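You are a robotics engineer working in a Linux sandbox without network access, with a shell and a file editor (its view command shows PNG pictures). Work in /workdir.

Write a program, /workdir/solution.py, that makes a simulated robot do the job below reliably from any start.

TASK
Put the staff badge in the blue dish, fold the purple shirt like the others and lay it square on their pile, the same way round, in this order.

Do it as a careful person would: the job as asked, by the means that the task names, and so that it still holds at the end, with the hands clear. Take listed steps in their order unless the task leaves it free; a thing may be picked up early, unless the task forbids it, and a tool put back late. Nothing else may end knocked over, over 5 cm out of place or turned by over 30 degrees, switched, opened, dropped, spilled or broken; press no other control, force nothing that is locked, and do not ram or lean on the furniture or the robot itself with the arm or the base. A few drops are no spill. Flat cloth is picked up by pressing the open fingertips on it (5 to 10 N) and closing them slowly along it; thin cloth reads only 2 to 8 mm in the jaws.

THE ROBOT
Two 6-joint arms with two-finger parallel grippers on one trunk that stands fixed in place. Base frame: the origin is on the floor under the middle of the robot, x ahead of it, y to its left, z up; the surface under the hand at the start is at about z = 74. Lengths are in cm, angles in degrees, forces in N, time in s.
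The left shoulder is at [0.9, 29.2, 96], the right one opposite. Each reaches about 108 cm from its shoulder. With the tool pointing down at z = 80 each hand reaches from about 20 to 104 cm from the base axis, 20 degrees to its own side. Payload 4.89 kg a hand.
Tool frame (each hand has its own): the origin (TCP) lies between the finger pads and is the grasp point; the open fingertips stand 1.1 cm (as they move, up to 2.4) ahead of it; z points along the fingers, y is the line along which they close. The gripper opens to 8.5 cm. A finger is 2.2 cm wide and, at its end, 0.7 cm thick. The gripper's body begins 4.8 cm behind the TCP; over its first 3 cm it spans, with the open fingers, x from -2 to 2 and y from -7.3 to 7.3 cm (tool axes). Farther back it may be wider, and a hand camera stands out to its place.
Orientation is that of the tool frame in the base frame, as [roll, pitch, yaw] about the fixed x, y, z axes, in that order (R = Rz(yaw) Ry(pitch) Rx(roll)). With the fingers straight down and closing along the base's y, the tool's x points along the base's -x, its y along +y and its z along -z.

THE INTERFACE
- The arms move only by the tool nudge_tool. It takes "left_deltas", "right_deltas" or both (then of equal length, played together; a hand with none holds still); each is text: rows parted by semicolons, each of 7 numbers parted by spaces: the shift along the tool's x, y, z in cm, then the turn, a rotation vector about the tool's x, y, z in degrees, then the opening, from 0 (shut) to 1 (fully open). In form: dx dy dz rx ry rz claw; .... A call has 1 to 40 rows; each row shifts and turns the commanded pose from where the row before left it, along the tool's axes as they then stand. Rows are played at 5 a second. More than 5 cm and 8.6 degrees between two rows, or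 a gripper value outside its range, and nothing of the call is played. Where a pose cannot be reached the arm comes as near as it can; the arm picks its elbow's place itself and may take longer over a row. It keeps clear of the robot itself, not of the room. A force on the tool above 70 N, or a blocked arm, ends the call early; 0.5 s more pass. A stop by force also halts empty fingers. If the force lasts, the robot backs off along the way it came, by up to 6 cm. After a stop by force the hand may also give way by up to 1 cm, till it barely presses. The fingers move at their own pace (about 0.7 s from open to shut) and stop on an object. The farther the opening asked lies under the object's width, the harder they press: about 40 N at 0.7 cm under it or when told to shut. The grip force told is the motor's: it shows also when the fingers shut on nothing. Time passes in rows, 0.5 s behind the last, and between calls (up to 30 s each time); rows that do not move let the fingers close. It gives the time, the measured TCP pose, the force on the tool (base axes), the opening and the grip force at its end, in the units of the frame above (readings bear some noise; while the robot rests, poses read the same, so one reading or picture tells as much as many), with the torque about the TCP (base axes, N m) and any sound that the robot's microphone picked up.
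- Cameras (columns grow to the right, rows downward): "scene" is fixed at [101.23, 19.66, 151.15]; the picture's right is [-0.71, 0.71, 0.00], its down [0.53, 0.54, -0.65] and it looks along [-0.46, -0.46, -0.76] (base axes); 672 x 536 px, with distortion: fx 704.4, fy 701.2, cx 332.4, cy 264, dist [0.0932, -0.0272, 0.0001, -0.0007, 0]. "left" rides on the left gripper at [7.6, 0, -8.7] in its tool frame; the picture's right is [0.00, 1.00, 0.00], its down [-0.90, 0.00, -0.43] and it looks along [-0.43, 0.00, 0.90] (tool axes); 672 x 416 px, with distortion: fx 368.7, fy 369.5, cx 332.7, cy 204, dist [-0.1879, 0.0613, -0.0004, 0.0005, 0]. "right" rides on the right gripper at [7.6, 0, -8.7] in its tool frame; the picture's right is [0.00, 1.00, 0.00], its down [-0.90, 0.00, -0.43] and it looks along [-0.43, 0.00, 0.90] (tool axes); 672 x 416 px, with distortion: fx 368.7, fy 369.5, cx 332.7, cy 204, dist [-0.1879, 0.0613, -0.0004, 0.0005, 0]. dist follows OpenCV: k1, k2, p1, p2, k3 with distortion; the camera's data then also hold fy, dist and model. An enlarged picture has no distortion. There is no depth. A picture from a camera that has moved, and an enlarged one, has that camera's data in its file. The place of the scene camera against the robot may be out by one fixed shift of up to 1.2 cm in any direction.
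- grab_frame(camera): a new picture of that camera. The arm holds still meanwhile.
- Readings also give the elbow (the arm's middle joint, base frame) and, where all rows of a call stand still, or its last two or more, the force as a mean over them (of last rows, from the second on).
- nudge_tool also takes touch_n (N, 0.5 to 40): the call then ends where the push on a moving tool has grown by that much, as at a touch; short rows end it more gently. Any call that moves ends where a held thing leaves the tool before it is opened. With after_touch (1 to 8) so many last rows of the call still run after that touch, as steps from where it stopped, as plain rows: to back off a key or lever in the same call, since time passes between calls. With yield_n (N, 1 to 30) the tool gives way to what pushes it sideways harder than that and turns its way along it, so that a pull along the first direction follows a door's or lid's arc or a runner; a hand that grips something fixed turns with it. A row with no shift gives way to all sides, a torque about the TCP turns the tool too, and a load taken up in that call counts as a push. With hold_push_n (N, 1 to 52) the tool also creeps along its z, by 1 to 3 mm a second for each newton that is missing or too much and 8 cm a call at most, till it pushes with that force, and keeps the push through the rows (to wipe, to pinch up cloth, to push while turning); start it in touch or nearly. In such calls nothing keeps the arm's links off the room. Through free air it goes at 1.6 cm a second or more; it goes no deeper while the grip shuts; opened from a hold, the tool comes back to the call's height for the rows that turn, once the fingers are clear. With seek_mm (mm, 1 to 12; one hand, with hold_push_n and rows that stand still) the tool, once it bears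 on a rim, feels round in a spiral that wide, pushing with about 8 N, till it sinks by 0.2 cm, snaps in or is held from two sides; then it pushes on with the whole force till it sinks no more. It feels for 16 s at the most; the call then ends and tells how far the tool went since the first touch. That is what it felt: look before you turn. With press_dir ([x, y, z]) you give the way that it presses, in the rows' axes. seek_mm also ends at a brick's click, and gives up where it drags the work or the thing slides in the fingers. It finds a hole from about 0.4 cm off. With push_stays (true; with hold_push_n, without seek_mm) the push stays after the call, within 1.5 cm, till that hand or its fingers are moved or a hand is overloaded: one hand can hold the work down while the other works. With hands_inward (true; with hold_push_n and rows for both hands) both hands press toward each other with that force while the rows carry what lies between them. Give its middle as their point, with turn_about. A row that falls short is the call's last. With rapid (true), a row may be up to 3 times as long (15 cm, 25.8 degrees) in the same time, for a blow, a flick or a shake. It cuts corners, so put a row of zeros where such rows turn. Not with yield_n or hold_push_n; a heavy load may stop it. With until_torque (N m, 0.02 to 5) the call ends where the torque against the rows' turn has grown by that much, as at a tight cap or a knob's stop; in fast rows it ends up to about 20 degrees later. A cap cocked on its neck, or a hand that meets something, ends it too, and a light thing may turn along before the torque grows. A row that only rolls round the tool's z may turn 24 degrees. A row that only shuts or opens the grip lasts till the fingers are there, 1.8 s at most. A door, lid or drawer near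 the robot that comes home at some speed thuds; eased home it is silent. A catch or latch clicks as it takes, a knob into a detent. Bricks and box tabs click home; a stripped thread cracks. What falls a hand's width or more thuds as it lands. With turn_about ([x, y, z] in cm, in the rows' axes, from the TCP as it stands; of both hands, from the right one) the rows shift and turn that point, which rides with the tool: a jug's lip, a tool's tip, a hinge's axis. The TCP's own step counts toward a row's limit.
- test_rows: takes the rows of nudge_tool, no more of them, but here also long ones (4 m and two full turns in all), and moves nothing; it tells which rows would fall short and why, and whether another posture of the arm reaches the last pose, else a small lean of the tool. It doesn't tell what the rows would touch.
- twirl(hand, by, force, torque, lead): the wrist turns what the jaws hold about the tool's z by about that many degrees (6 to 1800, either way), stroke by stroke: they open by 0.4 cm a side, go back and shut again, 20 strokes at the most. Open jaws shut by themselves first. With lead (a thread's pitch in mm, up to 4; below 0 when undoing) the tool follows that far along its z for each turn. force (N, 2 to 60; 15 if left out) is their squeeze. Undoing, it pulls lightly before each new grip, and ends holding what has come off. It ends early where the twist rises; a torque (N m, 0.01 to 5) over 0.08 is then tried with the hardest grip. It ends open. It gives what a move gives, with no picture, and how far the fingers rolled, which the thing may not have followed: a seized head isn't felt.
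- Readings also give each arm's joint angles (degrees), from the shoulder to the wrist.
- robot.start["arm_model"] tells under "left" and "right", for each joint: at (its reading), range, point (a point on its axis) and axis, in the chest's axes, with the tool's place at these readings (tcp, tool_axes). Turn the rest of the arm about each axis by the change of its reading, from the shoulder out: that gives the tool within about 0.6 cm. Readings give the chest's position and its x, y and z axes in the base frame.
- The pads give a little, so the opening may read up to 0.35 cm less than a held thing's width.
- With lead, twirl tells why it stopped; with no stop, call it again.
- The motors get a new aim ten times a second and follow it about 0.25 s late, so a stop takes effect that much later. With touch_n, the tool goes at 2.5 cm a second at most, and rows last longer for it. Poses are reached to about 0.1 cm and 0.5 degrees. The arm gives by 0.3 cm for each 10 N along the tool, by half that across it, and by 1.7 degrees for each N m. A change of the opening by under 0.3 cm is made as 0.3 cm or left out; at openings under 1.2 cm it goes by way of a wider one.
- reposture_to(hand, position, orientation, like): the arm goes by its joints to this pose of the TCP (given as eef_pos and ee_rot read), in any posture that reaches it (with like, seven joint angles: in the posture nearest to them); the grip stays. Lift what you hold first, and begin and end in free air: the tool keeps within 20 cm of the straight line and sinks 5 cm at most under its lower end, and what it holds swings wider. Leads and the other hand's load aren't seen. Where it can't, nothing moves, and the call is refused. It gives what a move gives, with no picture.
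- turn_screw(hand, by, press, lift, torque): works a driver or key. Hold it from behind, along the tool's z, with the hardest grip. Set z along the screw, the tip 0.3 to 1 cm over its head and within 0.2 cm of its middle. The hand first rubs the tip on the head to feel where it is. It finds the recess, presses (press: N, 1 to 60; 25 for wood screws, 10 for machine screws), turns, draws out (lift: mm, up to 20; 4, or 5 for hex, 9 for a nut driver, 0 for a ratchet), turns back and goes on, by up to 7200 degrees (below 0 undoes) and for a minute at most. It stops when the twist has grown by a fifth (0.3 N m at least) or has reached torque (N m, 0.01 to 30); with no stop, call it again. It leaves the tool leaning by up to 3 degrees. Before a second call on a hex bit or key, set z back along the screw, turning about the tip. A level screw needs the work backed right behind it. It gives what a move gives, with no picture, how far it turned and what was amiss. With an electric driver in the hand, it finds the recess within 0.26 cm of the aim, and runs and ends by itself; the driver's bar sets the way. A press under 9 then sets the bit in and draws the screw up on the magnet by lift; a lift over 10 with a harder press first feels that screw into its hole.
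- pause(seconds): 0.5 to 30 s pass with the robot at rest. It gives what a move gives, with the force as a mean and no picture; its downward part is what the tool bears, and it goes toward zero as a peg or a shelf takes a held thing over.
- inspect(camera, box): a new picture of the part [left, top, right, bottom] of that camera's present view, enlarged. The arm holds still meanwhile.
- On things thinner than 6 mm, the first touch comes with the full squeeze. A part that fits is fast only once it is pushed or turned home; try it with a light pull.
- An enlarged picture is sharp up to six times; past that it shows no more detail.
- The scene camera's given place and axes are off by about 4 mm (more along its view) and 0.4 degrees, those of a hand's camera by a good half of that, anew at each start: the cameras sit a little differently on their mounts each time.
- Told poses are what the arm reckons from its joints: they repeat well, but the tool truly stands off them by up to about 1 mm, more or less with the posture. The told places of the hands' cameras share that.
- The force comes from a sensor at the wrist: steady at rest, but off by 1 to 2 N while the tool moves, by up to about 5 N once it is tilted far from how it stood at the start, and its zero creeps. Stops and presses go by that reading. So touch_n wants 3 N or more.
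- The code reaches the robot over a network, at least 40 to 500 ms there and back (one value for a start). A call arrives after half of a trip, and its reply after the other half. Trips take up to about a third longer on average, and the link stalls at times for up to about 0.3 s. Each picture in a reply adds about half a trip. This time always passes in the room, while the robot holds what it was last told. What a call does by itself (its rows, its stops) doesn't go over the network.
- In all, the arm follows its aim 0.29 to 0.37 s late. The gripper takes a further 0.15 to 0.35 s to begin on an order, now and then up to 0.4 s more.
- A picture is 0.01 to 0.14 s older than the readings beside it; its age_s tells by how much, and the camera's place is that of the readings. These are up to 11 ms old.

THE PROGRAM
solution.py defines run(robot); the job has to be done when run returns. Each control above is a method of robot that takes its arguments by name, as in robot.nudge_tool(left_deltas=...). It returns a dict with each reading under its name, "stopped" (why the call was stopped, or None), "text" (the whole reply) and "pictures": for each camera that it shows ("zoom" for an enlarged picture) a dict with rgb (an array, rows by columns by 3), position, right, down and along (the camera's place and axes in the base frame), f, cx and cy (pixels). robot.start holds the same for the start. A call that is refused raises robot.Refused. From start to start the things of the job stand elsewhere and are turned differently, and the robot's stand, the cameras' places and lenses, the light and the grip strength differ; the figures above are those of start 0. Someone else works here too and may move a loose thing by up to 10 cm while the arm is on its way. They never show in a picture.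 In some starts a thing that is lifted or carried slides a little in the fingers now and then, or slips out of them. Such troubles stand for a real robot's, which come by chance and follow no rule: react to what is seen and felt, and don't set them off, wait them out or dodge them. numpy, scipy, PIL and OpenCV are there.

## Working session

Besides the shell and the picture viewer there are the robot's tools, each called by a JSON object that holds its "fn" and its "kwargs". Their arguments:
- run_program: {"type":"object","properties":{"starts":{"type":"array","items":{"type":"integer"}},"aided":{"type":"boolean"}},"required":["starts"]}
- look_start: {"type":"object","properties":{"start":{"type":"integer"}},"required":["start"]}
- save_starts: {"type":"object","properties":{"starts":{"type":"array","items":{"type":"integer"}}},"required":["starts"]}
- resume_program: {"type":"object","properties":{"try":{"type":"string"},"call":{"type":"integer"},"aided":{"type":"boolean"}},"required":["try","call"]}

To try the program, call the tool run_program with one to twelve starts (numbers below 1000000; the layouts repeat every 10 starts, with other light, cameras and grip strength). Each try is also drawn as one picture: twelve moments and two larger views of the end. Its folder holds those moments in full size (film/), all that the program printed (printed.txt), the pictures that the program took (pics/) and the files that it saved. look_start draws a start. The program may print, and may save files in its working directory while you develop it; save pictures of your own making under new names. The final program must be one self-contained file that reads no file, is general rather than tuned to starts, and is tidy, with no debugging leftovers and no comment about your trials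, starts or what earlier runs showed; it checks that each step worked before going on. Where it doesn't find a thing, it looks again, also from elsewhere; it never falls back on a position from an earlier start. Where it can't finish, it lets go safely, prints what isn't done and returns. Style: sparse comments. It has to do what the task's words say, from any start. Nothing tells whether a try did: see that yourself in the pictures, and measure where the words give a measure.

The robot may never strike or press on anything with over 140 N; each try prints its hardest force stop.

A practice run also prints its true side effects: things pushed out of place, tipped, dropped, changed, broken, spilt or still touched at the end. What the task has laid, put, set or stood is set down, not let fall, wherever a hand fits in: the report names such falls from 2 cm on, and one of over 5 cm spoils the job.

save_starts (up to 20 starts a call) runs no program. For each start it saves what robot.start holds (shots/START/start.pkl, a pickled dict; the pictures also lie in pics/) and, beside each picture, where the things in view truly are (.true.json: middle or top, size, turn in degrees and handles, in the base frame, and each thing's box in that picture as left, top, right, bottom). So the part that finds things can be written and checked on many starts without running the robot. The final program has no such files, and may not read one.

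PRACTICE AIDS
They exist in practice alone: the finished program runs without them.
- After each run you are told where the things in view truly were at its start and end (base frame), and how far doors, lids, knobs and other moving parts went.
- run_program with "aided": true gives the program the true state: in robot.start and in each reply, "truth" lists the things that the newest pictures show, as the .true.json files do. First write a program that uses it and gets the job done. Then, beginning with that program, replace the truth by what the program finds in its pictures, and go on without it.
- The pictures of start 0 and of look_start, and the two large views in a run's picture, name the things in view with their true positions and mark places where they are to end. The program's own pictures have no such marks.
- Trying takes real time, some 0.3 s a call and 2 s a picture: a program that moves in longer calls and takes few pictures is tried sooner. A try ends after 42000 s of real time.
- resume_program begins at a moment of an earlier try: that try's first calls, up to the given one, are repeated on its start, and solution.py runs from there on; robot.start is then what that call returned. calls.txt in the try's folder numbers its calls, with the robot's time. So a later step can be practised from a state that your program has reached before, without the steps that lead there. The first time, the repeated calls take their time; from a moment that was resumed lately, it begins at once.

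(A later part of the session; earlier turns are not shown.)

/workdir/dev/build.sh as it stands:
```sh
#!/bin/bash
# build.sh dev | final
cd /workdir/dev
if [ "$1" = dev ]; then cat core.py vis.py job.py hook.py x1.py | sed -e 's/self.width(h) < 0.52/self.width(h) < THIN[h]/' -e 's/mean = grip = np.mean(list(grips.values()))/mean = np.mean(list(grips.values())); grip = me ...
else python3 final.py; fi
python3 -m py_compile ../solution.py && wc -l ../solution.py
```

```bash
cd /workdir/dev; cat job.py
```

```text
SHIRT_LENGTH, SHIRT_WIDTH, CUFF_TO_HEM = 71.3, 47.6, 44.8
COLLAR_OUT = 10.6  # how far the collar hangs over the table's edge for the cross fold
HANG_AXIS = vec(66, -7)  # where the shirt is held up in the air
SLANT = 120  # the heading of the first side fold, which both arms can reach
GRIP_DEPTH, GRIP_SPAN = 4.2, 25.3  # the two pinches on that fold
CORNER_DEPTH = 6.0  # the pinch on the cross fold's corner


def need(condition, otherwise):
    if not condition:
        raise Trouble(otherwise)


def first(candidates, score):
    """The first candidate that scores above zero, or else the best."""
    best, top = None, -math.inf
    for candidate in candidates:
        value = score(candidate)
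        if value > 0:
            return candidate
        if value > top:
            best, top = candidate, value
    return best


def together(*paths):
    """Joins lists of legs so that they are played side by side."""
    return [{k: v for leg in legs for k, v in leg.items()} for legs in itertools.zip_longest(*paths, fillvalue={})]


def drape(body, side):
    """The way of a held edge, as distances from its end and heights, that folds a hanging cloth under at body."""
    landing = 2 * body - side - 4
    return [(landing - 8, side + 15), (landing, side + 1), (body + 3, body + 3), (body - 2, body - 2.5),
            (16, 15.5), (9, 8.5), (4, 4.5), (0, 2.3)]


def within(inner, outer, slack):
    """Whether one rectangle lies inside another."""
    for axis, size in ((outer.yaw, outer.long), (outer.yaw + 90, outer.short)):
        a = math.radians(inner.yaw - axis)
        half = (inner.long * abs(math.cos(a)) + inner.short * abs(math.sin(a))) / 2
        if abs((inner.mid - outer.mid) @ along(axis)[:2]) + half > size / 2 + slack:
            return False
    return True


class Job(Rig):
    lane = None  # the y along which the shirt is spread

    def note(self, *what):
        pass

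    def clear(self, hand, *poses):
        return min(margin(hand, pose, self.wall) for pose in poses)

    def lookout(self, hand, shift=0.0):
        y = SIDE[hand] * 21 + shift
        return (*aim(vec(52, y, 136), vec(88, y, 74)), JAW)

    def overhead(self, hand, x, y, height=50):
        """A view down on a spot of the table, from as near above it as the arm allows."""
        views = (aim(vec(x - back, y, self.table + height), vec(x + 5, y, self.table)) for back in range(14, 42, 2))
        return (*first(views, lambda pose: self.clear(hand, pose) - 1), JAW)

    def survey(self):
        """Finds the pile, the table's limits and its height."""
        for shift in (0, 14, min(0, self.pos["right"][1] + 21) / 2):
            self.go({h: self.lookout(h, shift) for h in HANDS})
            pics = [self.look(h) for h in HANDS]
            piles, heaps = zip(*(find_garments(p, 74) for p in pics))
            pile = piles[0] or piles[1]
            heap = heaps[0] if heaps[1] is None else heaps[1]
            if pile and heap is not None:
                break
        else:
            raise Trouble("the pile or the loose shirt is not in sight")
        self.pile_top = match_height(pics, pile.mid, 11, np.arange(68, 90, 0.25))[0]
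        v, top = find_table(pics[0], self.pile_top - 3, heap)
        free = v.depth(top) * (np.hypot(v.x - 6, v.y - 42) < 86) * (v.y < pile.mid[1]) * (v.y > heap[1])
        spot = vec(*v.best(free), self.pile_top + 0.5)
        self.go({"left": tips(spot + 8 * UP, down())}, {"left": tips(spot, down())})
        need(self.go({"left": tips(spot - 12 * UP, down())}, step=0.4, touch_n=4), "the table was not felt")
        self.table = self.tip("left")[2] + 0.03 * self.force("left")[2]
        self.edge, end = table_limits(*find_table(pics[1], self.table, heap))
        self.wall = end - 0.3
        self.feel_edge(spot[1])
        self.go({"left": (self.pos["left"] + vec(-2, 0, 20),)}, {"left": self.overhead("left", *pile.mid, 54)})
        pic = self.look("left")
        self.pile_top = match_height([pics[0], pic], pile.mid, 11, self.pile_top + np.arange(-2, 2, 0.1))[0] + 0.1
        v = TopView(pic, self.pile_top, around(pile.mid, 26))
        blobs = v.blobs(v.cloth, 300)
        need(blobs, "the pile is not in sight")
        self.pile, self.pile_print = v.squared(blobs[0]), find_print(v, blobs[0])
        self.width_wanted, self.length_wanted = self.pile.short + 0.8, self.pile.long + 0.9
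        self.beside_pile = self.pile.mid[1] - self.pile.short / 2 - 0.7
        self.heap = heap
        self.note("survey", self.table, self.edge, self.wall, self.pile_top, self.pile, heap)
        return pics

    def feel_edge(self, y):
        front = vec(self.edge - 4, y, self.table)
        self.go({"left": (self.pos["left"] + 8 * UP,)}, *({"left": tips(front + z * UP, down())} for z in (8, -2)))
        need(self.go({"left": (self.pos["left"] + 6 * AHEAD,)}, step=0.3, touch_n=3.5), "the table's edge was not felt")
        self.note("edge", self.edge)
        self.edge = self.tip("left")[0] + 1.1
        self.go({"left": (self.pos["left"] - 1.5 * AHEAD,)})

    def bench(self):
        return (self.edge + 0.5, self.edge + 55), (self.wall, self.beside_pile)

    def near(self, point, half=17):
        (x0, x1), ys = around(point, half)
        return (max(x0, self.edge - 0.5), x1), ys

    def find_small_things(self, pics):
        """The badge and the dish; looks afresh, and from elsewhere, while one is missing."""
        badge = dish = None
        for shift in (None, 0, -8, 10):
            if shift is not None:
                self.go({"right": (self.pos["right"] + UP * max(0, self.table + 22 - self.pos["right"][2]),)},
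                        {"right": self.lookout("right", max(shift, self.wall + 46))})
                pics = [self.look(c) for c in ("scene", "left", "right")]
            for pic in reversed(pics):
                badge = badge or find_badge(pic, self.table + 0.8, self.bench(), plain=bool(shift))
                dish = dish or find_dish(pic, self.table, self.bench())
            if badge and dish:
                return badge, dish
        raise Trouble("the badge or the dish is not in sight")

    def over_dish(self, dish, lean):
        """The badge goes across the dish, the fingers leaning toward the wall to keep the wrist off it."""
        heading = (dish.yaw + 90) % 180 - 180
        at = vec(*dish.mid, self.table + 1.3)
        if lean > 0:
            options = [facing(heading, lean + more, 180) for more in (0, 4, 8, 12)]
        else:
            options = [facing(heading, more - lean) for more in (0, 4, 8)]
        return first((tips(at, r, 3.4) for r in options), lambda pose: self.clear("right", pose))

    def badge_grip(self, badge, dish):
        """A leaning grip that suits both the badge and the dish."""
        def pose(lean, heading):
            return tips(vec(*badge.mid, self.table + 0.95), facing(heading, abs(lean), 180 * (lean > 0)), 3.4)

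        options = [(sign * lean, badge.yaw + half) for sign in (1, -1) for lean in (30, 36, 20) for half in (0, 180)]
        lean, heading = first(options, lambda o: min(
            self.clear("right", pose(*o), gaze(pose(*o)[1], vec(*badge.mid, self.table), 27)),
            1 + self.clear("right", self.over_dish(dish, o[0])) - 10 * abs(
                abs(self.over_dish(dish, o[0])[1][2, 2]) - math.cos(math.radians(o[0])))))
        return pose(lean, heading), lean

    def close_look(self, finder, z, thing, pose, rise=0.2):
        """Looks at a thing from near, and follows it if it has been moved."""
        for _ in range(3):
            view = gaze(pose(thing)[1], vec(*thing.mid, self.table), 27, rise)
            if self.go({"right": view}):
                return None, None
            pic = self.look("right")
            seen = finder(pic, z, self.near(thing.mid))
            if seen is None or np.linalg.norm(seen.mid - thing.mid) < 3:
                return seen, pic
            thing = seen
        return None, None

    def take_badge(self, badge, dish):
        self.go({"right": (*gaze(self.badge_grip(badge, dish)[0][1], vec(*badge.mid, self.table), 27), 6.5)})
        badge, _ = self.close_look(lambda *a: find_badge(*a) or find_badge(*a, plain=True), self.table + 0.9, badge,
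                                   lambda b: self.badge_grip(b, dish)[0])
        if badge is None:
            return None
        (p, r, _), lean = self.badge_grip(badge, dish)
        self.note("badge", badge, lean)
        self.go({"right": (p + 8 * UP, r, 5.8 if within(badge, dish, 3) else 6.5)}, {"right": (p + 2.5 * UP,)})
        if self.go({"right": (p,)}, step=0.5, touch_n=7) and self.pos["right"][2] > p[2] + 1.2:
            return None
        self.go({"right": (None, None, 0.8)})
        return lean if 1.2 < self.width("right") < 4.2 else None

    def put_badge(self, dish, lean):
        """Gives the dish once the badge has been let go in it."""
        def held():
            return self.pos["right"] + self.rot["right"][:, 2] * reach(3.4)

        r = self.over_dish(dish, lean)[1]
        lane = vec(min(held()[0], self.edge + 10), (held()[1] + dish.mid[1]) / 2, self.table + 10)
        if self.go({"right": (self.pos["right"] + 5 * UP,), "step": 2.5}, {"right": tips(lane, r, 3.4)[:2]}):
            return None
        seen, pic = self.close_look(find_dish, self.table, dish, lambda d: self.over_dish(d, lean), 0.29)
        if seen is None and self.width("right") > 1.2:
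            sightings = (find_dish(self.look(c), self.table, self.bench()) for c in ("left", "scene"))
            seen = next(filter(None, sightings), None)
            seen = dish if seen is None or np.linalg.norm(seen.mid - dish.mid) < 2.5 else seen
        if self.width("right") < 1.2:
            return None
        p, r, _ = self.over_dish(seen, lean)
        if pic:
            way, top = along(seen.yaw + 90), held() + 0.65 * UP
            p = p - way * np.clip((find_band(pic, top) - top) @ way, -1.5, 1.5)
        self.note("dish", seen, p)
        if self.go({"right": (p + 7 * UP, r)}, {"right": (p + 2.4 * UP,)}):
            return None
        self.go({"right": (p - UP,)}, step=0.4, touch_n=4)
        self.go({"right": (None, None, self.width("right") + 1.2)})
        self.go({"right": (self.pos["right"] + 4 * UP,), "step": 2},
                {"right": (*gaze(r, vec(*seen.mid, self.table), 27), JAW)})
        return seen

    def release_badge(self):
        if self.asked["right"] < 1 and 2.2 < self.width("right") < 4.2:
            self.go({"right": (self.pos["right"] - 25 * UP,)}, step=0.7, touch_n=5)
        self.go({"right": (None, None, 6.5)})

    def stow_badge(self):
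        pics = self.survey()
        for _ in range(6):
            badge, self.dish = self.find_small_things(pics)
            lean = self.take_badge(badge, self.dish)
            dish = self.put_badge(self.dish, lean) if lean else None
            pics = []
            if dish:
                pic = self.look("right")
                self.dish = find_dish(pic, self.table, self.near(dish.mid)) or dish
                badge = find_badge(pic, self.table + 1.3, self.near(dish.mid), plain=True)
                self.note("placed", badge, self.dish)
                if badge and within(badge, self.dish, -0.2):
                    return
            else:
                self.release_badge()
        raise Trouble("the badge would not stay in the dish")

    def holding(self, *hands):
        return all(0.06 < self.width(h) < 2.2 for h in hands)

    def carry(self, *legs, step=4.5, most=14):
        """Moves with the cloth in both hands, and makes sure that it stays there."""
        stopped = self.go(*legs, step=step, most=most)
        need(not stopped and self.holding(*HANDS), "the shirt slipped or snagged")

    def pinch(self, grips, opening=4.5):
        """Presses open fingertips on cloth and shuts them; grips maps a hand to a spot and an orientation."""
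        low = {h: tips(vec(*spot, self.table + 0.3), r, opening) for h, (spot, r) in grips.items()}
        self.go(*({h: (p - back * r[:, 2], r, w) for h, (p, r, w) in low.items()} for back in (12, 3)))
        self.go(low, step=0.5, touch_n=11)
        self.go({h: (self.pos[h] + 0.15 * UP, None, 0.0) for h in grips})
        return self.holding(*grips)

    def see_cloth(self, hand, z, box):
        """A view from above and the largest piece of cloth in it; looks from elsewhere if there is none."""
        for shift in (None, vec(-4, 0, 6), vec(0, -SIDE[hand] * 8, 0)):
            if shift is not None:
                self.go({hand: (self.pos[hand] + shift,)})
            v = TopView(self.look(hand), z, box)
            blobs = v.blobs(v.opened(v.cloth, 0.5), 150)
            if blobs:
                return v, blobs[0]
        raise Trouble("the shirt is not in sight")

    def pick_shirt(self):
        self.go({"right": (self.pos["right"] + vec(0, 6, 6), None, JAW)},
                {"right": self.overhead("right", self.heap[0] - 3, max(self.heap[1] + 8, self.wall + 26))})
        v, blob = self.see_cloth("right", self.table + 1.5, self.bench())
        spots = find_lobes(v, blob)
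        if not spots:
            return False
        spot = spots[0] + 2.0 * unit(spots[0] - v.points(blob).mean(0))
        self.note("lobes", spots, spot)
        self.go({"left": self.watch(30)})
        return self.pinch({"right": (spot, down(0, 12))})

    def watch(self, bearing):
        """The left hand's view of the hanging shirt."""
        r = facing(-bearing, 60)
        return vec(*HANG_AXIS, self.table + 43) - 38 * along(-bearing) - r @ CAM_AT, r, JAW

    def hang(self, twist):
        """Lifts the shirt clear and gives the ends that hang lowest."""
        top = tips(vec(*HANG_AXIS, self.table + 96), facing(20 + twist, 90))
        stopped = self.go({"right": top, "left": self.watch(104)}, {"rows": 3}, most=14)
        need(not stopped and self.holding("right"), "the shirt slipped or snagged")
        pics = [self.look("left")]
        for bearing in (82, 60):
            self.go({"left": self.watch(bearing)})
            pics.append(self.look("left"))
        ends = hanging_ends(pics, HANG_AXIS)
        self.note("tips", ends)
        return ends

    def catch(self, end):
        """Takes a hanging end in the air, one finger going between it and the rest."""
        r, across = facing(end.heading, 60), along(end.heading + 90)
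        p = end.point + 3.6 * UP + 0.7 * along(end.heading)
        self.go({"left": (p - 11 * r[:, 2] - 8 * along(end.heading), r, JAW)},
                {"left": (p - 11 * r[:, 2] - 2 * along(end.heading),)})
        v = SideView(self.look("left"), end.point, end.heading)
        i = min(v.ends(), key=lambda k: np.linalg.norm(v.point(k) - end.point), default=None)
        if i is not None and np.linalg.norm(v.point(i) - end.point) < 4:
            sides = np.clip(v.s[v.lobe(i, 3.0)], v.s[i] - 3.2, v.s[i] + 3.2)
            out = np.sign((end.point[:2] - HANG_AXIS) @ across[:2])
            p = p + across * out * max(sides.mean() * out, (sides * out).min() + JAW / 2 - 0.9)
< truncated lines 303-455 >
...alf)], 90)

        def at(x, z, **leg):
            return self.pair(x, z, half, low if z < 16 else rots, drop * (z > 2), **leg)

        self.carry({h: (self.pos[h] + vec(1, 0, 8),) for h in HANDS}, at(e + 10, 30), at(e + 4, 68))
        self.note("hem hang")
        self.carry(at(e - 6, 66, step=2.5), at(e - 6, length - 1, step=3), at(e + 5, length - 1), step=3.5)
        self.note("edge contact")
        self.carry(*(at(e + length - lag(z, 7), z) for z in (48, 38)), at(fold + 4.5, panel + 4),
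                   *(at(fold - panel + lag(z), z) for z in (panel - 2, 14, 7, 1.8)), step=3.5)
        self.note("hem laid")
        self.let_go(HANDS)

    def reaching(self, hand, point, r, opening=0.0, toward=None):
        """The fingertips at a point, leaned from orientation r as far as the arm's reach needs."""
        if toward is None:
            toward = math.degrees(math.atan2(point[1] - SIDE[hand] * 42, point[0] - 6))
        return first((tips(point, turn(along(toward - 90), lean) @ r, opening) for lean in range(0, 60, 3)),
                     lambda pose: self.clear(hand, pose) - 0.8)

    def spread(self):
        return (self.edge - 1, self.edge + 48), (self.lane - 30, self.beside_pile - 1.2)

    def flat_shirt(self, origin, heading):
        """The points of the shirt on the table, as distances from an origin along a heading and to its left."""
        v, blob = self.see_cloth("right", self.table + 1.2, self.spread())
        points = v.points(blob) - origin[:2]
        return points @ along(heading)[:2], points @ along(heading + 90)[:2]

    def rim_pinch(self, hand, rim, inward, depth, yaw, tilt, toward=None):
        """The pose for a pinch across the cloth's rim, the outer fingertip pressing on the table."""
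        opening = (depth + 1.0) / math.cos(math.radians(tilt))
        spot = vec(*rim[:2], self.table) + (depth - 1.0) / 2 * along(inward)
        r = self.reaching(hand, spot + UP, down(yaw, tilt, inward), opening, toward)[1]
        return tips(spot + UP * (1.1 * abs(r[2, 0]) + opening / 2 * abs(r[2, 1]) - 0.2), r, opening)

    def press(self, poses):
        for h, pose in poses.items():
            self.go({h: pose}, step=0.5, touch_n=12)
        self.note("pressed")

    def take_side(self):
        """The left hand hooks the left shoulder, the right hand pinches the corner behind it."""
        def hook():
            return self.hook("left", self.lane + out, self.overhang(pic, self.lane + out), 90)

        pic = self.front_pictures(["left"])["left"]
        # The shoulder slopes up behind the hem; it is hooked where enough of it still hangs over.
        out = np.clip(min(u + (self.overhang(pic, self.lane + u) - 4.5) / 0.6 for u in range(13, 18)), 16, 21)
        self.note("overhangs", [self.overhang(pic, self.lane + u) for u in (0, 4, 7, 10, 14, 17, 20, 23, 26)], out)
        self.go({"left": (self.pos["left"] + vec(0, 16, 0),)})
        self.go({"right": self.overhead("right", self.fold - 14, self.lane + 10, 42)})
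        s, t = self.flat_shirt(vec(self.fold, self.lane), 0)
        fold = np.median([s[abs(t - u) < 1].max(initial=-99) for u in range(-8, 9, 2)]) - 0.2
        need(abs(fold) < 4, "the cross fold is out of place")
        rim = np.median([t[abs(s - fold + d) < 0.3].max(initial=0) for d in (1.5, 2, 2.6, 3.2, 4)])
        need(18 < rim < 29, "the doubled shirt does not lie straight")
        # The corner is often pleated; the inner finger goes past the pleat.
        inner = self.lane + rim - CORNER_DEPTH
        corner = vec(self.fold + fold - 2.4, min(self.lane + rim, self.beside_pile - 3.1))
        p, r, opening = pose = self.rim_pinch("right", corner, -90, corner[1] - inner, 0, 4, 0)
        self.note("rim", rim, self.fold + fold - self.edge)
        self.go(*together([{"right": (p + 12 * UP, r, opening)}, {"right": (p + 3 * UP,)}], hook()))
        self.note("hooked")
        if self.width("left") < 0.32:
            self.let_go(["left"], 6.0)
            out -= 2
            self.go(*hook())
        self.press({"right": pose})
        self.sweep(["right"], -LEFT)
        self.note("corner")
        need(self.holding(*HANDS), "the side could not be taken")
        return {"left": out - 1.65, "right": inner - self.lane - 0.4}

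    def fold_on_table(self, grips):
        """Drapes the shirt chest up from one side, the other side folded under; gives the crease's middle."""
        span = (self.tip("right") - self.tip("left"))[0] - 0.3
        start, held = (self.tip("left") + self.tip("right")) / 2, dict(self.rot)
        mean = grip = np.mean(list(grips.values()))
        crease = vec(self.edge + 18, self.beside_pile - 12.5, self.table) - span / 2 * along(SLANT)

        def both(mid, heading=SLANT, roll=90, pull=UP):
            spots = {h: mid + SIDE[h] * span / 2 * along(heading) + pull * (grips[h] - mean) * roll / 90 for h in HANDS}
            return {"left": tips(spots["left"], turn(UP, heading - 180) @ held["left"] @ turn(UP, roll)),
                    "right": self.reaching("right", spots["right"], down(heading - 180))}

        lift = [{"left": (self.pos["left"] + vec(0, -1, 5), held["left"] @ turn(UP, 30)),
                 "right": (self.pos["right"] + vec(0, -1, 5),)},
                both(start + vec(0, -7, 20), 170, 75), both(vec(*start[:2], self.table) + vec(0, -12, 40), 150)]
        for _ in range(3):
            body = grip + self.width_wanted / 2 + 4.7
            path = [crease + (body - 2.4 - u) * along(SLANT + 90) + z * UP
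                    for u, z in drape(body, grip + SHIRT_WIDTH / 2)]
            legs = [both(p) for p in path[:4]] + [both(p, pull=unit(p - crease)) for p in path[4:-1]]
            self.carry(*lift, legs[0], {"rows": 2}, step=4, most=6)
            self.note("side hang")
            self.carry(*legs[1:], step=3, most=8)
            error = self.fold_error(crease)
            self.note("side laid", grip, error)
            if abs(error) < 1.3:
                break
            grip, lift = np.clip(grip - 0.8 * error, mean - 4, mean + 4), legs[4:2:-1]
        self.let_go(HANDS, 3.5, 11)
        return crease

    def fold_error(self, crease):
        """How much farther the lettering ends from the crease than it does on the pile; zero where that can't be seen."""
        v = TopView(self.look("scene"), self.table + 0.8, self.spread())
        blobs = v.blobs(v.opened(v.cloth, 0.5), 150)
        letters = find_print(v, blobs[0]) if blobs else None
        if letters is None or self.pile_print is None:
            return 0.0
        axes = np.array([along(SLANT)[:2], along(SLANT + 90)[:2]])
        at, ends = axes @ (letters - crease[:2]).T
        rim, limit = (t[abs(s - np.median(at)) < 2].min(initial=99)
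                      for s, t in (axes @ (v.points(mask) - crease[:2]).T for mask in (blobs[0], v.seen)))
        if rim < limit + 0.6 or abs(np.median(at)) > 9:
            return 0.0
        wanted = (self.width_wanted - np.ptp(self.pile_print @ along(self.pile.yaw + 90)[:2])) / 2 + 0.6
        self.note("gap", ends.min() - rim, wanted, rim)
        return ends.min() - rim - wanted

    def sweep(self, hands, inward):
        """Shuts the jaws while each hand follows its outer finger, so that the inner one keeps the layers pinned."""
        for rest, rows in ((0.35, 4), (0.0, 2)):
            leg = {"rows": rows}
            for h in hands:
                old, new = self.asked[h], self.asked[h] * rest
                back = max(0.1, reach(new) - reach(old) - 0.25)
                leg[h] = self.pos[h] - back * self.rot[h][:, 2] + (old - new) / 2 * inward, None, new
            self.go(leg)
        self.go({}, {h: (self.pos[h] + 1.2 * UP,) for h in hands})

    def take_crease(self, mid):
        """Pinches both ends of the crease that lies about a point; gives the grips' depths and the shirt's length."""
        inward = along(SLANT + 90)
        self.go({"left": (self.pos["left"] + vec(0, 0, 16),), "right": (self.pos["right"] + vec(5, -3, 16),)},
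                {"left": self.overhead("left", self.edge, self.beside_pile + 22, 42),
                 "right": self.overhead("right", mid[0], mid[1] + 2, 44)})
        s, t = self.flat_shirt(mid, SLANT)

        def rim(at):
            return np.median([t[abs(s - at - d) < 0.3].min(initial=99) for d in (-1, -0.5, 0, 0.5, 1)])

        fold = np.median([s[abs(t - rim(-6) - d) < 0.4].min(initial=99) for d in range(3, 9)])
        spots = {"right": fold + 2.4, "left": fold + 2.4 + GRIP_SPAN}
        self.note("laid", fold, [rim(fold + d) for d in (2.4, 8, 14, 20, 26, 30, 33)], [s[abs(t - rim(10) - d) < 0.5].max(initial=0) - fold for d in (1, 3, 5, 7, 9, 14, 21)])
        self.note("cross", [s[abs(t - rim(-6) - d) < 0.4].min(initial=99) for d in (3, 6, 10, 14, 18, 22)])
        need(all(abs(rim(at)) < 7 for at in spots.values()), "the side fold is out of place")
        # Where the crease bulges out, its inner layers lie farther in.
        depths = {h: np.clip(rim(spots["right"]) - rim(at) + 1.8, GRIP_DEPTH, 6) for h, at in spots.items()}
        thin = HANDS
        for again in (False, True):
            if again:
                self.go({h: (self.pos[h] - 3 * inward, None, 6.0) for h in thin} | {"rows": 4})
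                depths.update({h: depths[h] + 1.3 for h in thin})
            poses = {h: self.rim_pinch(h, mid + spots[h] * along(SLANT) + rim(spots[h]) * inward,
                                       SLANT + 90, depths[h], SLANT, 8) for h in thin}
            self.go({h: (p + vec(0, 0, 6) if again else p + vec(-3, 0, 14), r, w) for h, (p, r, w) in poses.items()},
                    {h: (p + 4 * UP,) for h, (p, _, _) in poses.items()})
            self.press(poses)
            self.sweep(thin, inward)
            self.note("crease", depths)
            thin = [h for h in thin if self.width(h) < 0.52]
            if not thin:
                break
        need(self.holding(*HANDS), "the crease could not be taken")
        shoulder = s[abs(t - rim(spots["left"]) - 2) < 0.5].max(initial=0) - fold
        self.note("shoulder", shoulder)
        return depths, np.clip(shoulder + 0.6, self.pile.long - 2, self.pile.long + 2)

    def fold_on_pile(self, depths, length):
        """Swings the shirt round by its crease and drapes it on the pile, which makes the second side fold."""
        pile, width, held = self.pile, self.width_wanted, GRIP_DEPTH - 0.9
        span = (self.tip("left") - self.tip("right")) @ along(SLANT) - 0.5
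        start, inward, back = (self.tip("left") + self.tip("right")) / 2, along(pile.yaw + 90), along(SLANT + 90)
        ahead = along(pile.yaw)
        end = vec(*pile.mid, self.pile_top) + (span / 2 + 2.5 - length / 2) * ahead - (width / 2 - held) * inward
        body = width - held + 0.65

        def both(mid, heading, *tilts, slack=-UP):
            spots = {h: mid + SIDE[h] * span / 2 * along(heading) + 0.6 * (depths[h] - GRIP_DEPTH) * slack
                     for h in HANDS}
            return {h: self.reaching(h, spots[h], down(heading, tilt, heading + 90)) for h, tilt in zip(HANDS, tilts)}

        # The flap lands a little toward the collar, which keeps it off the pile's front edge.
        path = [(end + u * inward + z * UP + 1.6 * min(1, (z - 2) / 22) * ahead,
                 unit(max(0, body - z) * inward - z * UP))
                for u, z in drape(body, (width + SHIRT_WIDTH) / 2 - held - 1.8)]
        tilts = [(-10, 40), (-10, 45), (-5, 45), (5, 45), (15, 50), (25, 55), (30, 55)]
        rise = start + 14 * back + 36 * UP
        top = vec(*rise[:2], path[0][0][2])
        self.carry({h: (self.pos[h] + 2 * back + 5 * UP,) for h in HANDS}, step=3.5)
        self.note("raised")
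        self.carry(both(start + 8 * back + 20 * UP, SLANT, 0, 0), both(rise, SLANT - 10, 0, 5), step=3.5, most=5)
        self.note("lifted")
        self.carry(*(both(top + (path[0][0] - top) * f ** 2, SLANT + f * (pile.yaw - SLANT), -10 * f, 35 * f)
                     for f in (0.3, 0.55, 0.8, 1)), {"rows": 2}, step=4, most=5)
        self.note("swung")
        self.carry(*(both(p, pile.yaw, *tilt, slack=slack) for (p, slack), tilt in zip(path[1:], tilts)),
                   step=2.5, most=5)
        self.note("draped")
        self.leave_pile(inward)

    def leave_pile(self, inward):
        p, r = dict(self.pos), dict(self.rot)

        def away(back, aside, up):
            shift = vec(-up / 2, 0, up) - aside * inward
            return {h: self.reaching(h, p[h] + (reach(2.6) - back) * r[h][:, 2] + shift, r[h], 2.6) for h in HANDS}

        self.go({h: (p[h] + 0.6 * UP, None, 2.6) for h in HANDS}, {"rows": 2},
                away(1, 1, 0.6) | {"rows": 3}, away(2.5, 4, 0) | {"rows": 3}, most=5)
        self.go(away(3, 7, 12))

    def check_pile(self):
        self.go({"right": tips(vec(self.edge - 2, self.lane - 10, self.table + 30), down(), JAW),
                 "left": self.overhead("left", *self.pile.mid, 52)})
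        v, blob = self.see_cloth("left", self.pile_top + 2, around(self.pile.mid, 26))
        self.note("top", v.box(blob), v.squared(blob), self.pile)
        need(within(v.box(blob), self.pile, 2.8), "it does not lie square on the pile")
        if self.pile_print is not None:
            letters = find_print(v, blob)
            need(letters is not None and np.linalg.norm(letters.mean(0) - self.pile_print.mean(0)) < 4.5,
                 "it does not lie the same way round")

    def fold_shirt(self):
        self.choose_lane(2.5)
        self.take_cuffs()
        self.lay_hem()
        self.choose_lane()
        self.lay_face_down(self.take_hem())
        self.crease = self.fold_on_table(self.take_side())

    def stack_shirt(self):
        self.fold_on_pile(*self.take_crease(self.crease))
        self.check_pile()

    def set_down(self):
        """Lowers what the hands still hold onto the table, lets go and draws back."""
        high = [h for h in HANDS if self.lane is not None and self.holding(h) and self.tip(h)[2] > self.table + 10]
        if high:
            spots = {h: vec(self.edge + 20, self.lane + SIDE[h] * 13, self.table) for h in high}
            self.go(*({h: self.reaching(h, p + z * UP, down()) for h, p in spots.items()} for z in (35, 8)), most=6)
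        self.release_badge()
        self.let_go(HANDS, 6.0)
        self.go({h: (self.pos[h] + UP * max(0, self.robot.start[h + "_eef_pos"][2] - self.pos[h][2]),) for h in HANDS})


def run(robot):
    job = Job(robot)
    steps = {"putting the badge in the dish": job.stow_badge, "folding the shirt": job.fold_shirt,
             "laying it on the pile": job.stack_shirt}
    for i, step in enumerate(steps.values()):
        try:
            step()
        except (Trouble, robot.Refused, IndexError, ValueError) as trouble:
            print("Not done: %s (%s)." % ("; ".join(list(steps)[i:]), trouble))
            with contextlib.suppress(robot.Refused):
                job.set_down()
            return
    print("Done.")
```

```bash
cd /workdir/dev; sed -n 300,458p job.py
```

```text
            sides = np.clip(v.s[v.lobe(i, 3.0)], v.s[i] - 3.2, v.s[i] + 3.2)
            out = np.sign((end.point[:2] - HANG_AXIS) @ across[:2])
            p = p + across * out * max(sides.mean() * out, (sides * out).min() + JAW / 2 - 0.9)
            self.note("catch", v.point(i), sides, p)
        self.go({"left": (p - 7 * r[:, 2],)}, {"left": (p,)}, step=3)
        self.go({"left": (p + 0.4 * r[:, 2], None, 0.0)}, {"rows": 4})
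        return self.holding("left")

    def half_span(self):
        return (self.tip("left")[1] - self.tip("right")[1]) / 2

    def pair(self, x, z, half, rots, drop=0.0, **leg):
        """A leg for both hands side by side; z counts from the table, and the left is lower by drop."""
        mid = vec(x, self.lane, self.table + z)
        return {h: tips(mid + SIDE[h] * vec(0, half, -drop / 2), rots[h]) for h in HANDS} | leg

    def leaning(self, lean, spots, roll=0.0):
        """Both hands leaned ahead, each turned aside as far as the given places need."""
        def score(hand, r):
            return self.clear(hand, *(self.pair(*spot, dict.fromkeys(HANDS, r))[hand] for spot in spots))

        return {h: first((facing(heading, lean, -SIDE[h] * roll) for heading in (0, -10, -20, 10, -30, -40, 20)),
                         lambda r: score(h, r)) for h in HANDS}

    def choose_lane(self, shift=0.0):
        a = math.radians(self.dish.yaw)
        dish = self.dish.mid[1] + (self.dish.long * abs(math.sin(a)) + self.dish.short * abs(math.cos(a))) / 2
        self.lane = self.beside_pile - np.clip((self.beside_pile - dish) / 2 + 1.5, 27.2, 29) + shift

    def lower_hem(self):
        """Spreads the cuffs and lowers the shirt in front of the table; tells whether its hem hangs there."""
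        e = self.edge
        rots = self.leaning(55, [(e - 8, 41, 36), (e + 18, 30, 36), (e + 12, 60, 37)])
        if self.go(self.pair(e + 12, 60, 30, rots), most=14) or not self.holding(*HANDS):
            return False
        self.go(self.pair(e + 12, 60, 38, rots), step=0.4, touch_n=3.5)
        half = self.half_span() - 0.8
        self.note("span", 2 * half)
        self.carry(self.pair(e - 4, 58, half, rots), self.pair(e - 8, 56, half, rots, step=2),
                   self.pair(e - 8, CUFF_TO_HEM, half, rots, step=3))
        self.note("hem down")
        if may_hang(self.look("scene"), vec(e - 8, self.lane, self.table + 5)):
            return True
        self.carry(self.pair(e - 8, 58, half, rots))
        return False

    def take_cuffs(self):
        """Hangs the shirt from one cuff and catches the other, until it hangs open from both."""
        need(any(self.pick_shirt() for _ in range(3)), "the shirt could not be picked up")
        self.note("picked")
        self.go({"right": (self.pos["right"] + vec(-5, 0, 35), facing(20, 30)), "left": self.watch(80)}, most=14)
        self.note("up")
        for twist in (0, -20, -35, 15, -20):
            ends = self.hang(twist)
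            lobes = [e for e in ends[1:] if e.point[2] < ends[0].point[2] + 15]
            if not lobes:
                continue
            if self.catch(max(lobes, key=lambda e: np.linalg.norm((e.point - ends[0].point)[:2]))):
                caught = {h: (self.pos[h], self.rot[h]) for h in HANDS}
                if self.lower_hem():
                    return
                self.go(caught, most=14)
            self.let_go(["left"], JAW, 14)
        raise Trouble("the shirt could not be spread by its cuffs")

    def lay_hem(self):
        """From the cuffs: lays the hem over the front edge and drops the rest behind it."""
        e, half, rots = self.edge, self.half_span(), dict(self.rot)
        low = self.leaning(45, [(e + 31, 7, 19), (e + 32.5, 22, half - 1)])
        self.carry(self.pair(e + 5, CUFF_TO_HEM, half, rots), self.pair(e + 19, 36.5, half, rots),
                   self.pair(e + 32.5, 25, half - 1, low), self.pair(e + 31, 7, 19, low), step=3.5)
        self.go({h: (self.pos[h] + 0.5 * UP, None, 5.0) for h in HANDS},
                {h: (self.pos[h] + 2 * UP,) for h in HANDS} | {"rows": 3},
                {h: (self.pos[h] + vec(-6, 0, 16),) for h in HANDS})

    def front_pictures(self, hands):
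        targets = {h: vec(self.edge, self.lane + SIDE[h] * 15, self.table) for h in hands}
        self.go({h: (*aim(t + vec(-24, SIDE[h] * 5, 26), t, -SIDE[h] * LEFT), JAW) for h, t in targets.items()})
        return {h: self.look(h) for h in hands}

    def lip(self, pic):
        return SideView(pic, vec(self.edge - 1.5, self.lane), 0, (self.table - 25, self.table))

    def overhang(self, pic, y):
        """How much cloth hangs over the front edge at y; below zero where it ends short of the edge."""
        v = self.lip(pic)
        hang = self.table + 0.6 - np.median(v.low[abs(self.lane + v.s - y) < 1.2])
        if hang < 1.0:
            top = TopView(pic, self.table, ((self.edge - 2, self.edge + 12), (y - 1, y + 1)))
            hang = self.edge - top.x[top.cloth].min(initial=self.edge + 12)
        return hang

    def hem_corners(self, hands):
        """For each hand the y of a spot inside its hem corner, and the overhang there."""
        corners = {}
        for h, pic in self.front_pictures(hands).items():
            v = self.lip(pic)
            end = (SIDE[h] * v.s[v.low < self.table - 0.6]).max(initial=0)
            y = self.lane + SIDE[h] * ((end if end > 17 else 22) - 3)
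            corners[h] = y, self.overhang(pic, y)
        return corners

    def shift_hem(self, corners):
        """Pulls hem corners along the table until a finger's length hangs over the edge."""
        self.go({h: (self.pos[h] + vec(8, 0, 4),) for h in corners})
        self.pinch({h: (vec(self.edge + 3 - min(hang, 0), y), down()) for h, (y, hang) in corners.items()}, 4.0)
        self.go({h: (self.pos[h] + UP,) for h in corners},
                {h: (self.pos[h] + vec(hang - 4.2, 0, 1),) for h, (_, hang) in corners.items()}, step=2)
        self.let_go(corners)

    def let_go(self, hands, opening=3.0, back=8.0):
        self.go({h: (self.pos[h] - 0.3 * self.rot[h][:, 2], None, opening) for h in hands},
                {**{h: (self.pos[h] - 1.2 * self.rot[h][:, 2],) for h in hands}, "rows": 3},
                {h: (self.pos[h] - back * self.rot[h][:, 2],) for h in hands})

    def hook(self, hand, y, hang, roll):
        """Legs that hook one finger under cloth that hangs over the edge and lift it as the jaws shut."""
        def poses(r):
            normal = r[:, 1] * np.sign(r[2, 1])
            deep = np.clip(hang + 1.3, 4.2, JAW * normal[2] - 0.6)
            face = -0.6 - 1.1 * abs(r[0, 0])
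            lower = [(-6, 3, JAW), (-5, -deep, JAW), (face + 1.9, -deep, JAW), (face + 1.7, -3.9, JAW),
                     (face, -3.0, JAW), (face, -1.2, JAW / 2), (face, 0.4, 0)]
            return [tips(vec(self.edge + x, y, self.table + z) + normal * w / 2, r, w) for x, z, w in lower]

        options = (facing(heading, lean, roll) for lean in (70, 65, 60, 55) for heading in (0, -10, -20, -30, -40, -50))
        path = first(map(poses, options), lambda p: self.clear(hand, *p))
        paces = ({}, {}, {"step": 3}, {"step": 1.5}, {"rows": 2}, {"rows": 3}, {"rows": 3})
        return [{hand: pose, **pace} for pose, pace in zip(path, paces)] + [{"rows": 3}]

    def take_hem(self):
        """Gives how far inside the hem each hand holds it."""
        for tries_left in range(4, -1, -1):
            corners = self.hem_corners(HANDS)
            self.note("hem", corners)
            hangs = [hang for _, hang in corners.values()]
            need(min(hangs) > -10 and max(hangs) < 16, "the hem does not lie at the table's edge")
            if min(hangs) < 1.6 or max(hangs) > (6.5 if tries_left > 2 else 7.2):
                self.shift_hem(corners)
                continue
            stopped = self.go(*together(*(self.hook(h, *c, -SIDE[h] * 90) for h, c in corners.items())))
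            self.note("edge grasp")
            if not stopped and self.holding(*HANDS):
                return vec(*hangs) - 0.6
            self.let_go(HANDS, 6.0, 12)
        raise Trouble("the hem could not be taken")

    def lay_face_down(self, depths):
        """From the hem: lays the shirt chest down, the shoulders over the front edge, and folds the hem up to them."""
        e, half, drop = self.edge, self.half_span(), 0.5 * (depths[0] - depths[1]) + 0.3
        length = SHIRT_LENGTH - depths.mean() - COLLAR_OUT
        self.fold = fold = e - COLLAR_OUT + self.length_wanted
        panel = e + length - fold - 4.4
        high = (e - 6, length), (e + 4, 68), (fold + 4.5, panel + 4), (e + 24, 46)
        rots = self.leaning(60, [(x, z, half) for x, z in high], 90)
        low = self.leaning(55, [(fold - panel, 2, half), (fold - 8, 14, half)], 90)

        def at(x, z, **leg):
            return self.pair(x, z, half, low if z < 16 else rots, drop * (z > 2), **leg)
```

```bash
cd /workdir/dev; cat core.py; cat hook.py; cat final.py; ./build.sh dev
```

```text
import contextlib
import itertools
import math
from collections import namedtuple

import cv2
import numpy as np
from scipy import ndimage
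from scipy.spatial.transform import Rotation

HANDS = ("left", "right")
SIDE = {"left": 1, "right": -1}
AHEAD, LEFT, UP = np.eye(3)
JAW = 8.5
CAM_AT = np.array([7.6, 0, -8.7])
CAM_AXES = np.array([[0, 1, 0], [-0.903, 0, -0.43], [-0.43, 0, 0.903]]).T


class Trouble(Exception):
    """A step did not work."""


def vec(*a):
    return np.array(a, float)


def unit(v):
    return np.asarray(v, float) / (np.linalg.norm(v) + 1e-12)


def along(heading):
    return vec(math.cos(math.radians(heading)), math.sin(math.radians(heading)), 0)


def turn(axis, degrees):
    return Rotation.from_rotvec(unit(axis) * degrees, degrees=True).as_matrix()


def down(yaw=0.0, lean=0.0, toward=0.0):
    """Fingers down, turned by yaw about the vertical, their tips leaned toward a heading."""
    return turn(along(toward - 90), lean) @ turn(UP, yaw) @ np.diag([-1.0, 1.0, -1.0])


def facing(heading, lean, roll=0.0):
    """Fingers leaned toward a heading; at roll 0 the jaws are level and the camera is underneath."""
    return down(heading + roll, lean, heading)


def aim(eye, target, fingers=AHEAD):
    """The pose that has the hand camera look from eye at target, the fingers on the given side of the picture."""
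    a = unit(target - eye)
    d = unit(fingers - a * (a @ fingers))
    r = Rotation.from_matrix(np.column_stack([np.cross(d, a), d, a]) @ CAM_AXES.T).as_matrix()
    return eye - r @ CAM_AT, r


def gaze(r, target, distance, rise=0.2):
    """The pose of orientation r that shows target above the fingers."""
    return target - r @ (distance * unit(CAM_AXES @ (0, -rise, 1)) + CAM_AT), r


def reach(opening):
    """How far the fingertips stand ahead of the TCP."""
    return 2.4 - 5.7 * (1 - math.sqrt(1 - (max(0, opening / 2 - 0.62) / 5.7) ** 2))


def tips(point, r, opening=0.0):
    """The pose that has the middle of the fingertips at a point."""
    return point - r[:, 2] * reach(opening), r, opening


def lag(z, sag=3.0):
    """How much nearer a slack cloth's end is when it is held at a height than when it lies."""
    return math.sqrt(z * z + 2 * sag * z) - sag * math.acosh(1 + z / sag)


def posture(hand, p, r):
    """An arm's joint angles, its spare reach, and how far right its elbow or wrist gets."""
    mirror = vec(1, -SIDE[hand], 1)
    base = vec(6, -42, 96)
    z, x = r[:, 2] * mirror, r[:, 0] * mirror
    w = p * mirror - 24.2 * z - base
    radius = math.sqrt(max(w[0] ** 2 + w[1] ** 2 - 13.4 ** 2, 1e-6))
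    q1 = math.degrees(math.atan2(w[1], w[0]) - math.atan2(13.4, radius))
    out, across = along(q1), along(q1 + 90)
    u = unit(np.cross(z, across))
    a, b = radius - 10 * u @ out, w[2] - 10 * u[2]
    span = math.hypot(a, b)
    q3 = math.acos(np.clip((span ** 2 - 42.5 ** 2 - 39.2 ** 2) / (2 * 42.5 * 39.2), -1, 1))
    q2 = math.atan2(a, b) - math.atan2(39.2 * math.sin(q3), 42.5 + 39.2 * math.cos(q3))
    rest = [q2, q3, q2 + q3 - math.atan2(-u[2], u @ out), math.acos(np.clip(z @ across, -1, 1)),
            math.atan2(np.cross(-u, x) @ z, -u @ x)]
    right = min((base[1] + k * out[1]) * mirror[1] for k in (a, 42.5 * math.sin(q2)))
    return vec(q1, *np.degrees(rest)), 81.7 - span if radius > 6 else -99, right


def margin(hand, pose, wall):
    """Roughly how many cm a pose is clear of the arm's limits and of the wall."""
    q, spare, right = posture(hand, *pose[:2])
    return min(spare - 0.3, right - wall - 8, (159 - q[2]) / 3, (268 - q[3]) / 3, (q[3] + 60) / 3,
               (72 - abs(q[4] - 90)) / 3, (174 - abs(q[5])) / 3)


def turning(hand, start, end):
    """The turn between two poses as a function of progress, rolling the way the wrist allows."""
    (p, r), (q, s) = start[:2], end[:2]
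    z = r.T @ s[:, 2]
    swing = unit(np.cross(UP, z)) * math.acos(np.clip(z[2], -1, 1))
    roll = Rotation.from_matrix(Rotation.from_rotvec(-swing).as_matrix() @ r.T @ s).as_rotvec(degrees=True)[2]

    def at(f):
        return r @ Rotation.from_rotvec(swing * f).as_matrix() @ turn(UP, roll * f)

    if abs(roll) > 15:
        wrist = [posture(hand, p + f * (q - p), at(f))[0][5] for f in np.linspace(0, 1, 7)]
        if np.abs(np.diff(wrist)).max() > 200:
            roll -= math.copysign(360, roll)
    return at, math.hypot(math.degrees(np.linalg.norm(swing)), roll)


class Rig:
    """The robot, moved by legs: dicts of hand -> (position, orientation, opening), None where unchanged."""

    def __init__(self, robot):
        self.robot = robot
        self.take(robot.start)
        self.asked = {h: min(JAW, self.width(h)) if self.width(h) > 1.5 else 0.0 for h in HANDS}

    def take(self, reply):
        self.last = reply
        self.pos = {h: vec(*reply[h + "_eef_pos"]) for h in HANDS}
        self.rot = {h: Rotation.from_euler("xyz", reply[h + "_ee_rot"], degrees=True).as_matrix() for h in HANDS}

    def width(self, hand):
        return self.last[hand + "_grip_width"]

    def force(self, hand):
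        return vec(*self.last[hand + "_wrist_force"])

    def tip(self, hand):
        return self.pos[hand] + self.rot[hand][:, 2] * reach(self.width(hand))

    def plan(self, legs, step, spin):
        state = {h: (self.pos[h], self.rot[h], self.asked[h]) for h in HANDS}
        path = {h: [] for h in HANDS if any(h in leg for leg in legs)}
        for leg in legs:
            count, moves = leg.get("rows", 1), {}
            for h in path:
                goal = tuple(old if new is None else new for old, new in zip(state[h], (*leg.get(h, ()), *[None] * 3)))
                at, angle = turning(h, state[h], goal)
                far = np.linalg.norm(goal[0] - state[h][0])
                count = max(count, math.ceil(far / leg.get("step", step) - 1e-6), math.ceil(angle / spin - 1e-6))
                moves[h], state[h] = (state[h], goal, at), goal
            for h, ((p, _, c), (q, _, d), at) in moves.items():
                path[h] += [(p + f * (q - p), at(f), c + f * (d - c)) for f in np.arange(1, count + 1) / count]
        return path

    def rows(self, hand, poses):
        p, r, rows = self.pos[hand], self.rot[hand], []
        for q, s, opening in poses:
            row = (*r.T @ (q - p), *Rotation.from_matrix(r.T @ s).as_rotvec(degrees=True), np.clip(opening / JAW, 0, 1))
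            rows.append(" ".join("%.3f" % v for v in row))
            p, r = q, s
        return "; ".join(rows)

    def go(self, *legs, step=4.5, spin=8.0, most=22, **options):
        """Plays the legs, in calls of at most so many rows; gives the reason if the robot stopped early."""
        path = self.plan(legs, step, spin)
        count = max(map(len, path.values()))
        size = math.ceil(count / math.ceil(count / (36 if options else most)))
        for i in range(0, count, size):
            # The arm may have fallen short in the call before.
            lead = self.plan([{h: poses[i] for h, poses in path.items()}], 4.9, 8.4)
            part = {h: lead[h] + poses[i + 1:i + size] for h, poses in path.items()}
            self.take(self.robot.nudge_tool(**{h + "_deltas": self.rows(h, v) for h, v in part.items()}, **options))
            self.asked.update({h: poses[-1][2] for h, poses in part.items()})
            if self.last["stopped"]:
                return self.last["stopped"]

    def look(self, camera):
        pic = dict(self.robot.grab_frame(camera=camera)["pictures"][camera], on_hand=camera != "scene")
        return {**pic, **{k: vec(*pic[k]) for k in ("position", "right", "down", "along")}}


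import os, re, time, pickle
T0 = time.time()
np.set_printoptions(precision=1, suppress=True, linewidth=200)
def fmt(v):
    if isinstance(v, (float, np.floating)): return "%.1f" % v
    if isinstance(v, dict): return "{" + ", ".join("%s:%s" % (k, fmt(x)) for k, x in v.items()) + "}"
    if isinstance(v, (list, tuple, np.ndarray)): return "(" + " ".join(fmt(x) for x in v) + ")"
    return str(v)
NUM = re.findall(r"start(\d+)", os.getcwd())
NUM = int(NUM[-1]) if NUM else -1
KEEP = ("table", "edge", "wall", "pile_top", "pile", "heap", "dish", "lane", "half", "fold", "width_wanted", "length_wanted", "beside_pile", "pile_print", "crease")
def skeleton(hand, p, r):
    m = vec(1, -SIDE[hand], 1); base = vec(6, -42, 96)
    q = np.radians(posture(hand, p, r)[0])
    out, across = along(math.degrees(q[0])), along(math.degrees(q[0]) + 90)
    z = r[:, 2] * m; w2 = p * m - 24.2 * z
    el = base + 42.5 * (math.sin(q[1]) * out + math.cos(q[1]) * UP)
    w1 = w2 - 10 * unit(np.cross(z, across)) - 13.4 * across
    w1b = w1 + 13.4 * across
    segs = [("upper", base + 13.8 * across, el + 13.8 * across, 5.5), ("elbow", el - 4 * across, el + 16 * across, 6), ("fore", el, w1, 4.2),
            ("w1", w1 - 2 * across, w1b, 4.5), ("w2", w1b + 0.3 * (w1b - w2), w2, 4.5), ("w3", w2 - 3 * z, p * m - 10 * z, 4.5)]
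    segs = [(n, a * m, b * m, k) for n, a, b, k in segs]
    return segs + [("jaw", p + r @ (0, -5, -6), p + r @ (0, 5, -6), 2.5), ("fing", p + r @ (0, 0, -6), p + r @ (0, 0, 2), 2), ("cam", p + r @ (4, 0, -10), p + r @ (10, 0, -10), 2.8)]
def gap(L, R):
    t = np.linspace(0, 1, 9)[:, None]
    A, B = skeleton("left", *L[:2]), skeleton("right", *R[:2])
    return min((np.linalg.norm((a + t * (b - a))[:, None] - (c + t * (d - c))[None], axis=2).min() - k - l, n, m) for n, a, b, k in A for m, c, d, l in B)
class Dev(Job):
    calls = 0
    check = False
    def note(self, *what):
        s = " | ".join("%s %s w%.2f F%s" % (h[0], fmt(self.tip(h)), self.width(h), fmt(self.force(h))) for h in HANDS)
        print("#%d t%.0f r%.0f" % (self.calls, self.last["t"], time.time() - T0), " ".join(fmt(w) for w in what), "||", s, flush=True)
        if what[0] in self.snap:
            self.look("scene"); self.shirt()
    snap = ()
    def shirt(self):
        for t in self.truth:
            if t["name"] == "purple work shirt":
                print("    true own", fmt(t["own_corners"]), "neck", fmt(t["neck"]), "top", t["top_z"], flush=True)
                return t
    def look(self, camera):
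        self.calls += 1
        r = self.robot.grab_frame(camera=camera)
        self.truth = r.get("truth", [])
        pic = dict(r["pictures"][camera], on_hand=camera != "scene")
        return {**pic, **{k: vec(*pic[k]) for k in ("position", "right", "down", "along")}}
    slow = 0
    def take(self, reply):
        now = time.time()
        if hasattr(self, "t_last"):
            self.calls += 1
            if now - self.t_last > 330: print("    SLOW #%d %.0f s" % (self.calls, now - self.t_last))
        self.t_last = now
        Job.take(self, reply)
    def go(self, *legs, step=4.5, spin=8.0, **options):
        path = self.plan(legs, step, spin)
        for h, poses in path.items():
            m = [margin(h, p, getattr(self, "wall", -58.5)) for p in poses]
            if min(m) < -0.7:
                i = int(np.argmin(m)); q, sp, rt = posture(h, *poses[i][:2])
                print("    WARN #%d" % self.calls, h, "row %d/%d m %.1f" % (i, len(m), m[i]), fmt(poses[i][0]), fmt(q), "spare %.1f right %.1f" % (sp, rt))
        if self.check:
            n = max(map(len, path.values()))
            g = [gap(*(path[h][i] if h in path else (self.pos[h], self.rot[h]) for h in HANDS)) for i in range(n)]
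            i = min(range(n), key=lambda k: g[k][0])
            if g[i][0] < 3: print("    WARN #%d near row %d/%d" % (self.calls, i, n), fmt(g[i]))
        out = Job.go(self, *legs, step=step, spin=spin, **options)
        if out and "as was asked" not in out: print("    STOP #%d" % self.calls, out[:110])
        elif not out:
            for h, poses in path.items():
                if np.linalg.norm(poses[-1][0] - self.pos[h]) > 0.9: print("    SHORT #%d" % self.calls, h, fmt(poses[-1][0]), fmt(self.pos[h]))
        return out
    def save(self):
        pickle.dump({k: (tuple(getattr(self, k)) if k in ("pile", "dish") else getattr(self, k)) for k in KEEP if hasattr(self, k)}, open("/workdir/tmp/state_%d.pkl" % NUM, "wb"))
    def load(self):
        for k, v in pickle.load(open("/workdir/tmp/state_%d.pkl" % NUM, "rb")).items():
            setattr(self, k, Box(*v) if k in ("pile", "dish") else v)
    def pile_views(self):
        t = self.shirt(); print("    final", t and {k: t[k] for k in t if k in ("centre", "size", "yaw", "top_z")})
        m = vec(*self.pile.mid, self.pile_top)
        self.go({"left": (*aim(m + vec(-16, 22, 44), m + vec(2, 0, 0)), JAW), "right": (*aim(m + vec(-28, -36, 17), m + vec(0, 0, 0), LEFT), JAW)})
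        self.look("right")
        self.go({"right": (vec(58, -25, 105), down(), JAW)})
        self.go({"left": (*aim(m + vec(-40, 6, 14), m + vec(0, 0, 0), -LEFT), JAW)})
        self.look("left")
    def peek(self):
        self.go({"right": self.overhead("right", self.edge + 12, self.lane, 44)})
        self.look("right")
    def top_views(self):
        e = self.edge
        self.go({h: self.overhead(h, e + 14, self.lane + SIDE[h] * 15, 52) for h in HANDS})
        pics = {h: self.look(h) for h in HANDS}
        self.shirt()
        return pics
import re
DOC = '''"""Puts the staff badge in the blue dish, then folds the purple shirt and lays it on the pile.

The shirt is hung from its cuffs, retaken by its hem and laid chest down with the hem folded up to the shoulders.
It is then draped twice from a long side, which folds both sides under, the second time onto the pile.
"""
'''
s = "".join(open(f).read() for f in ("core.py", "vis.py", "job.py"))
s = s.replace("    def note(self, *what):\n        pass\n\n", "")
s = re.sub(r"(?m)^ *self\.note\(.*\)\n", "", s)
assert "note" not in s
open("../solution.py", "w").write(DOC + s)
1294 ../solution.py
```

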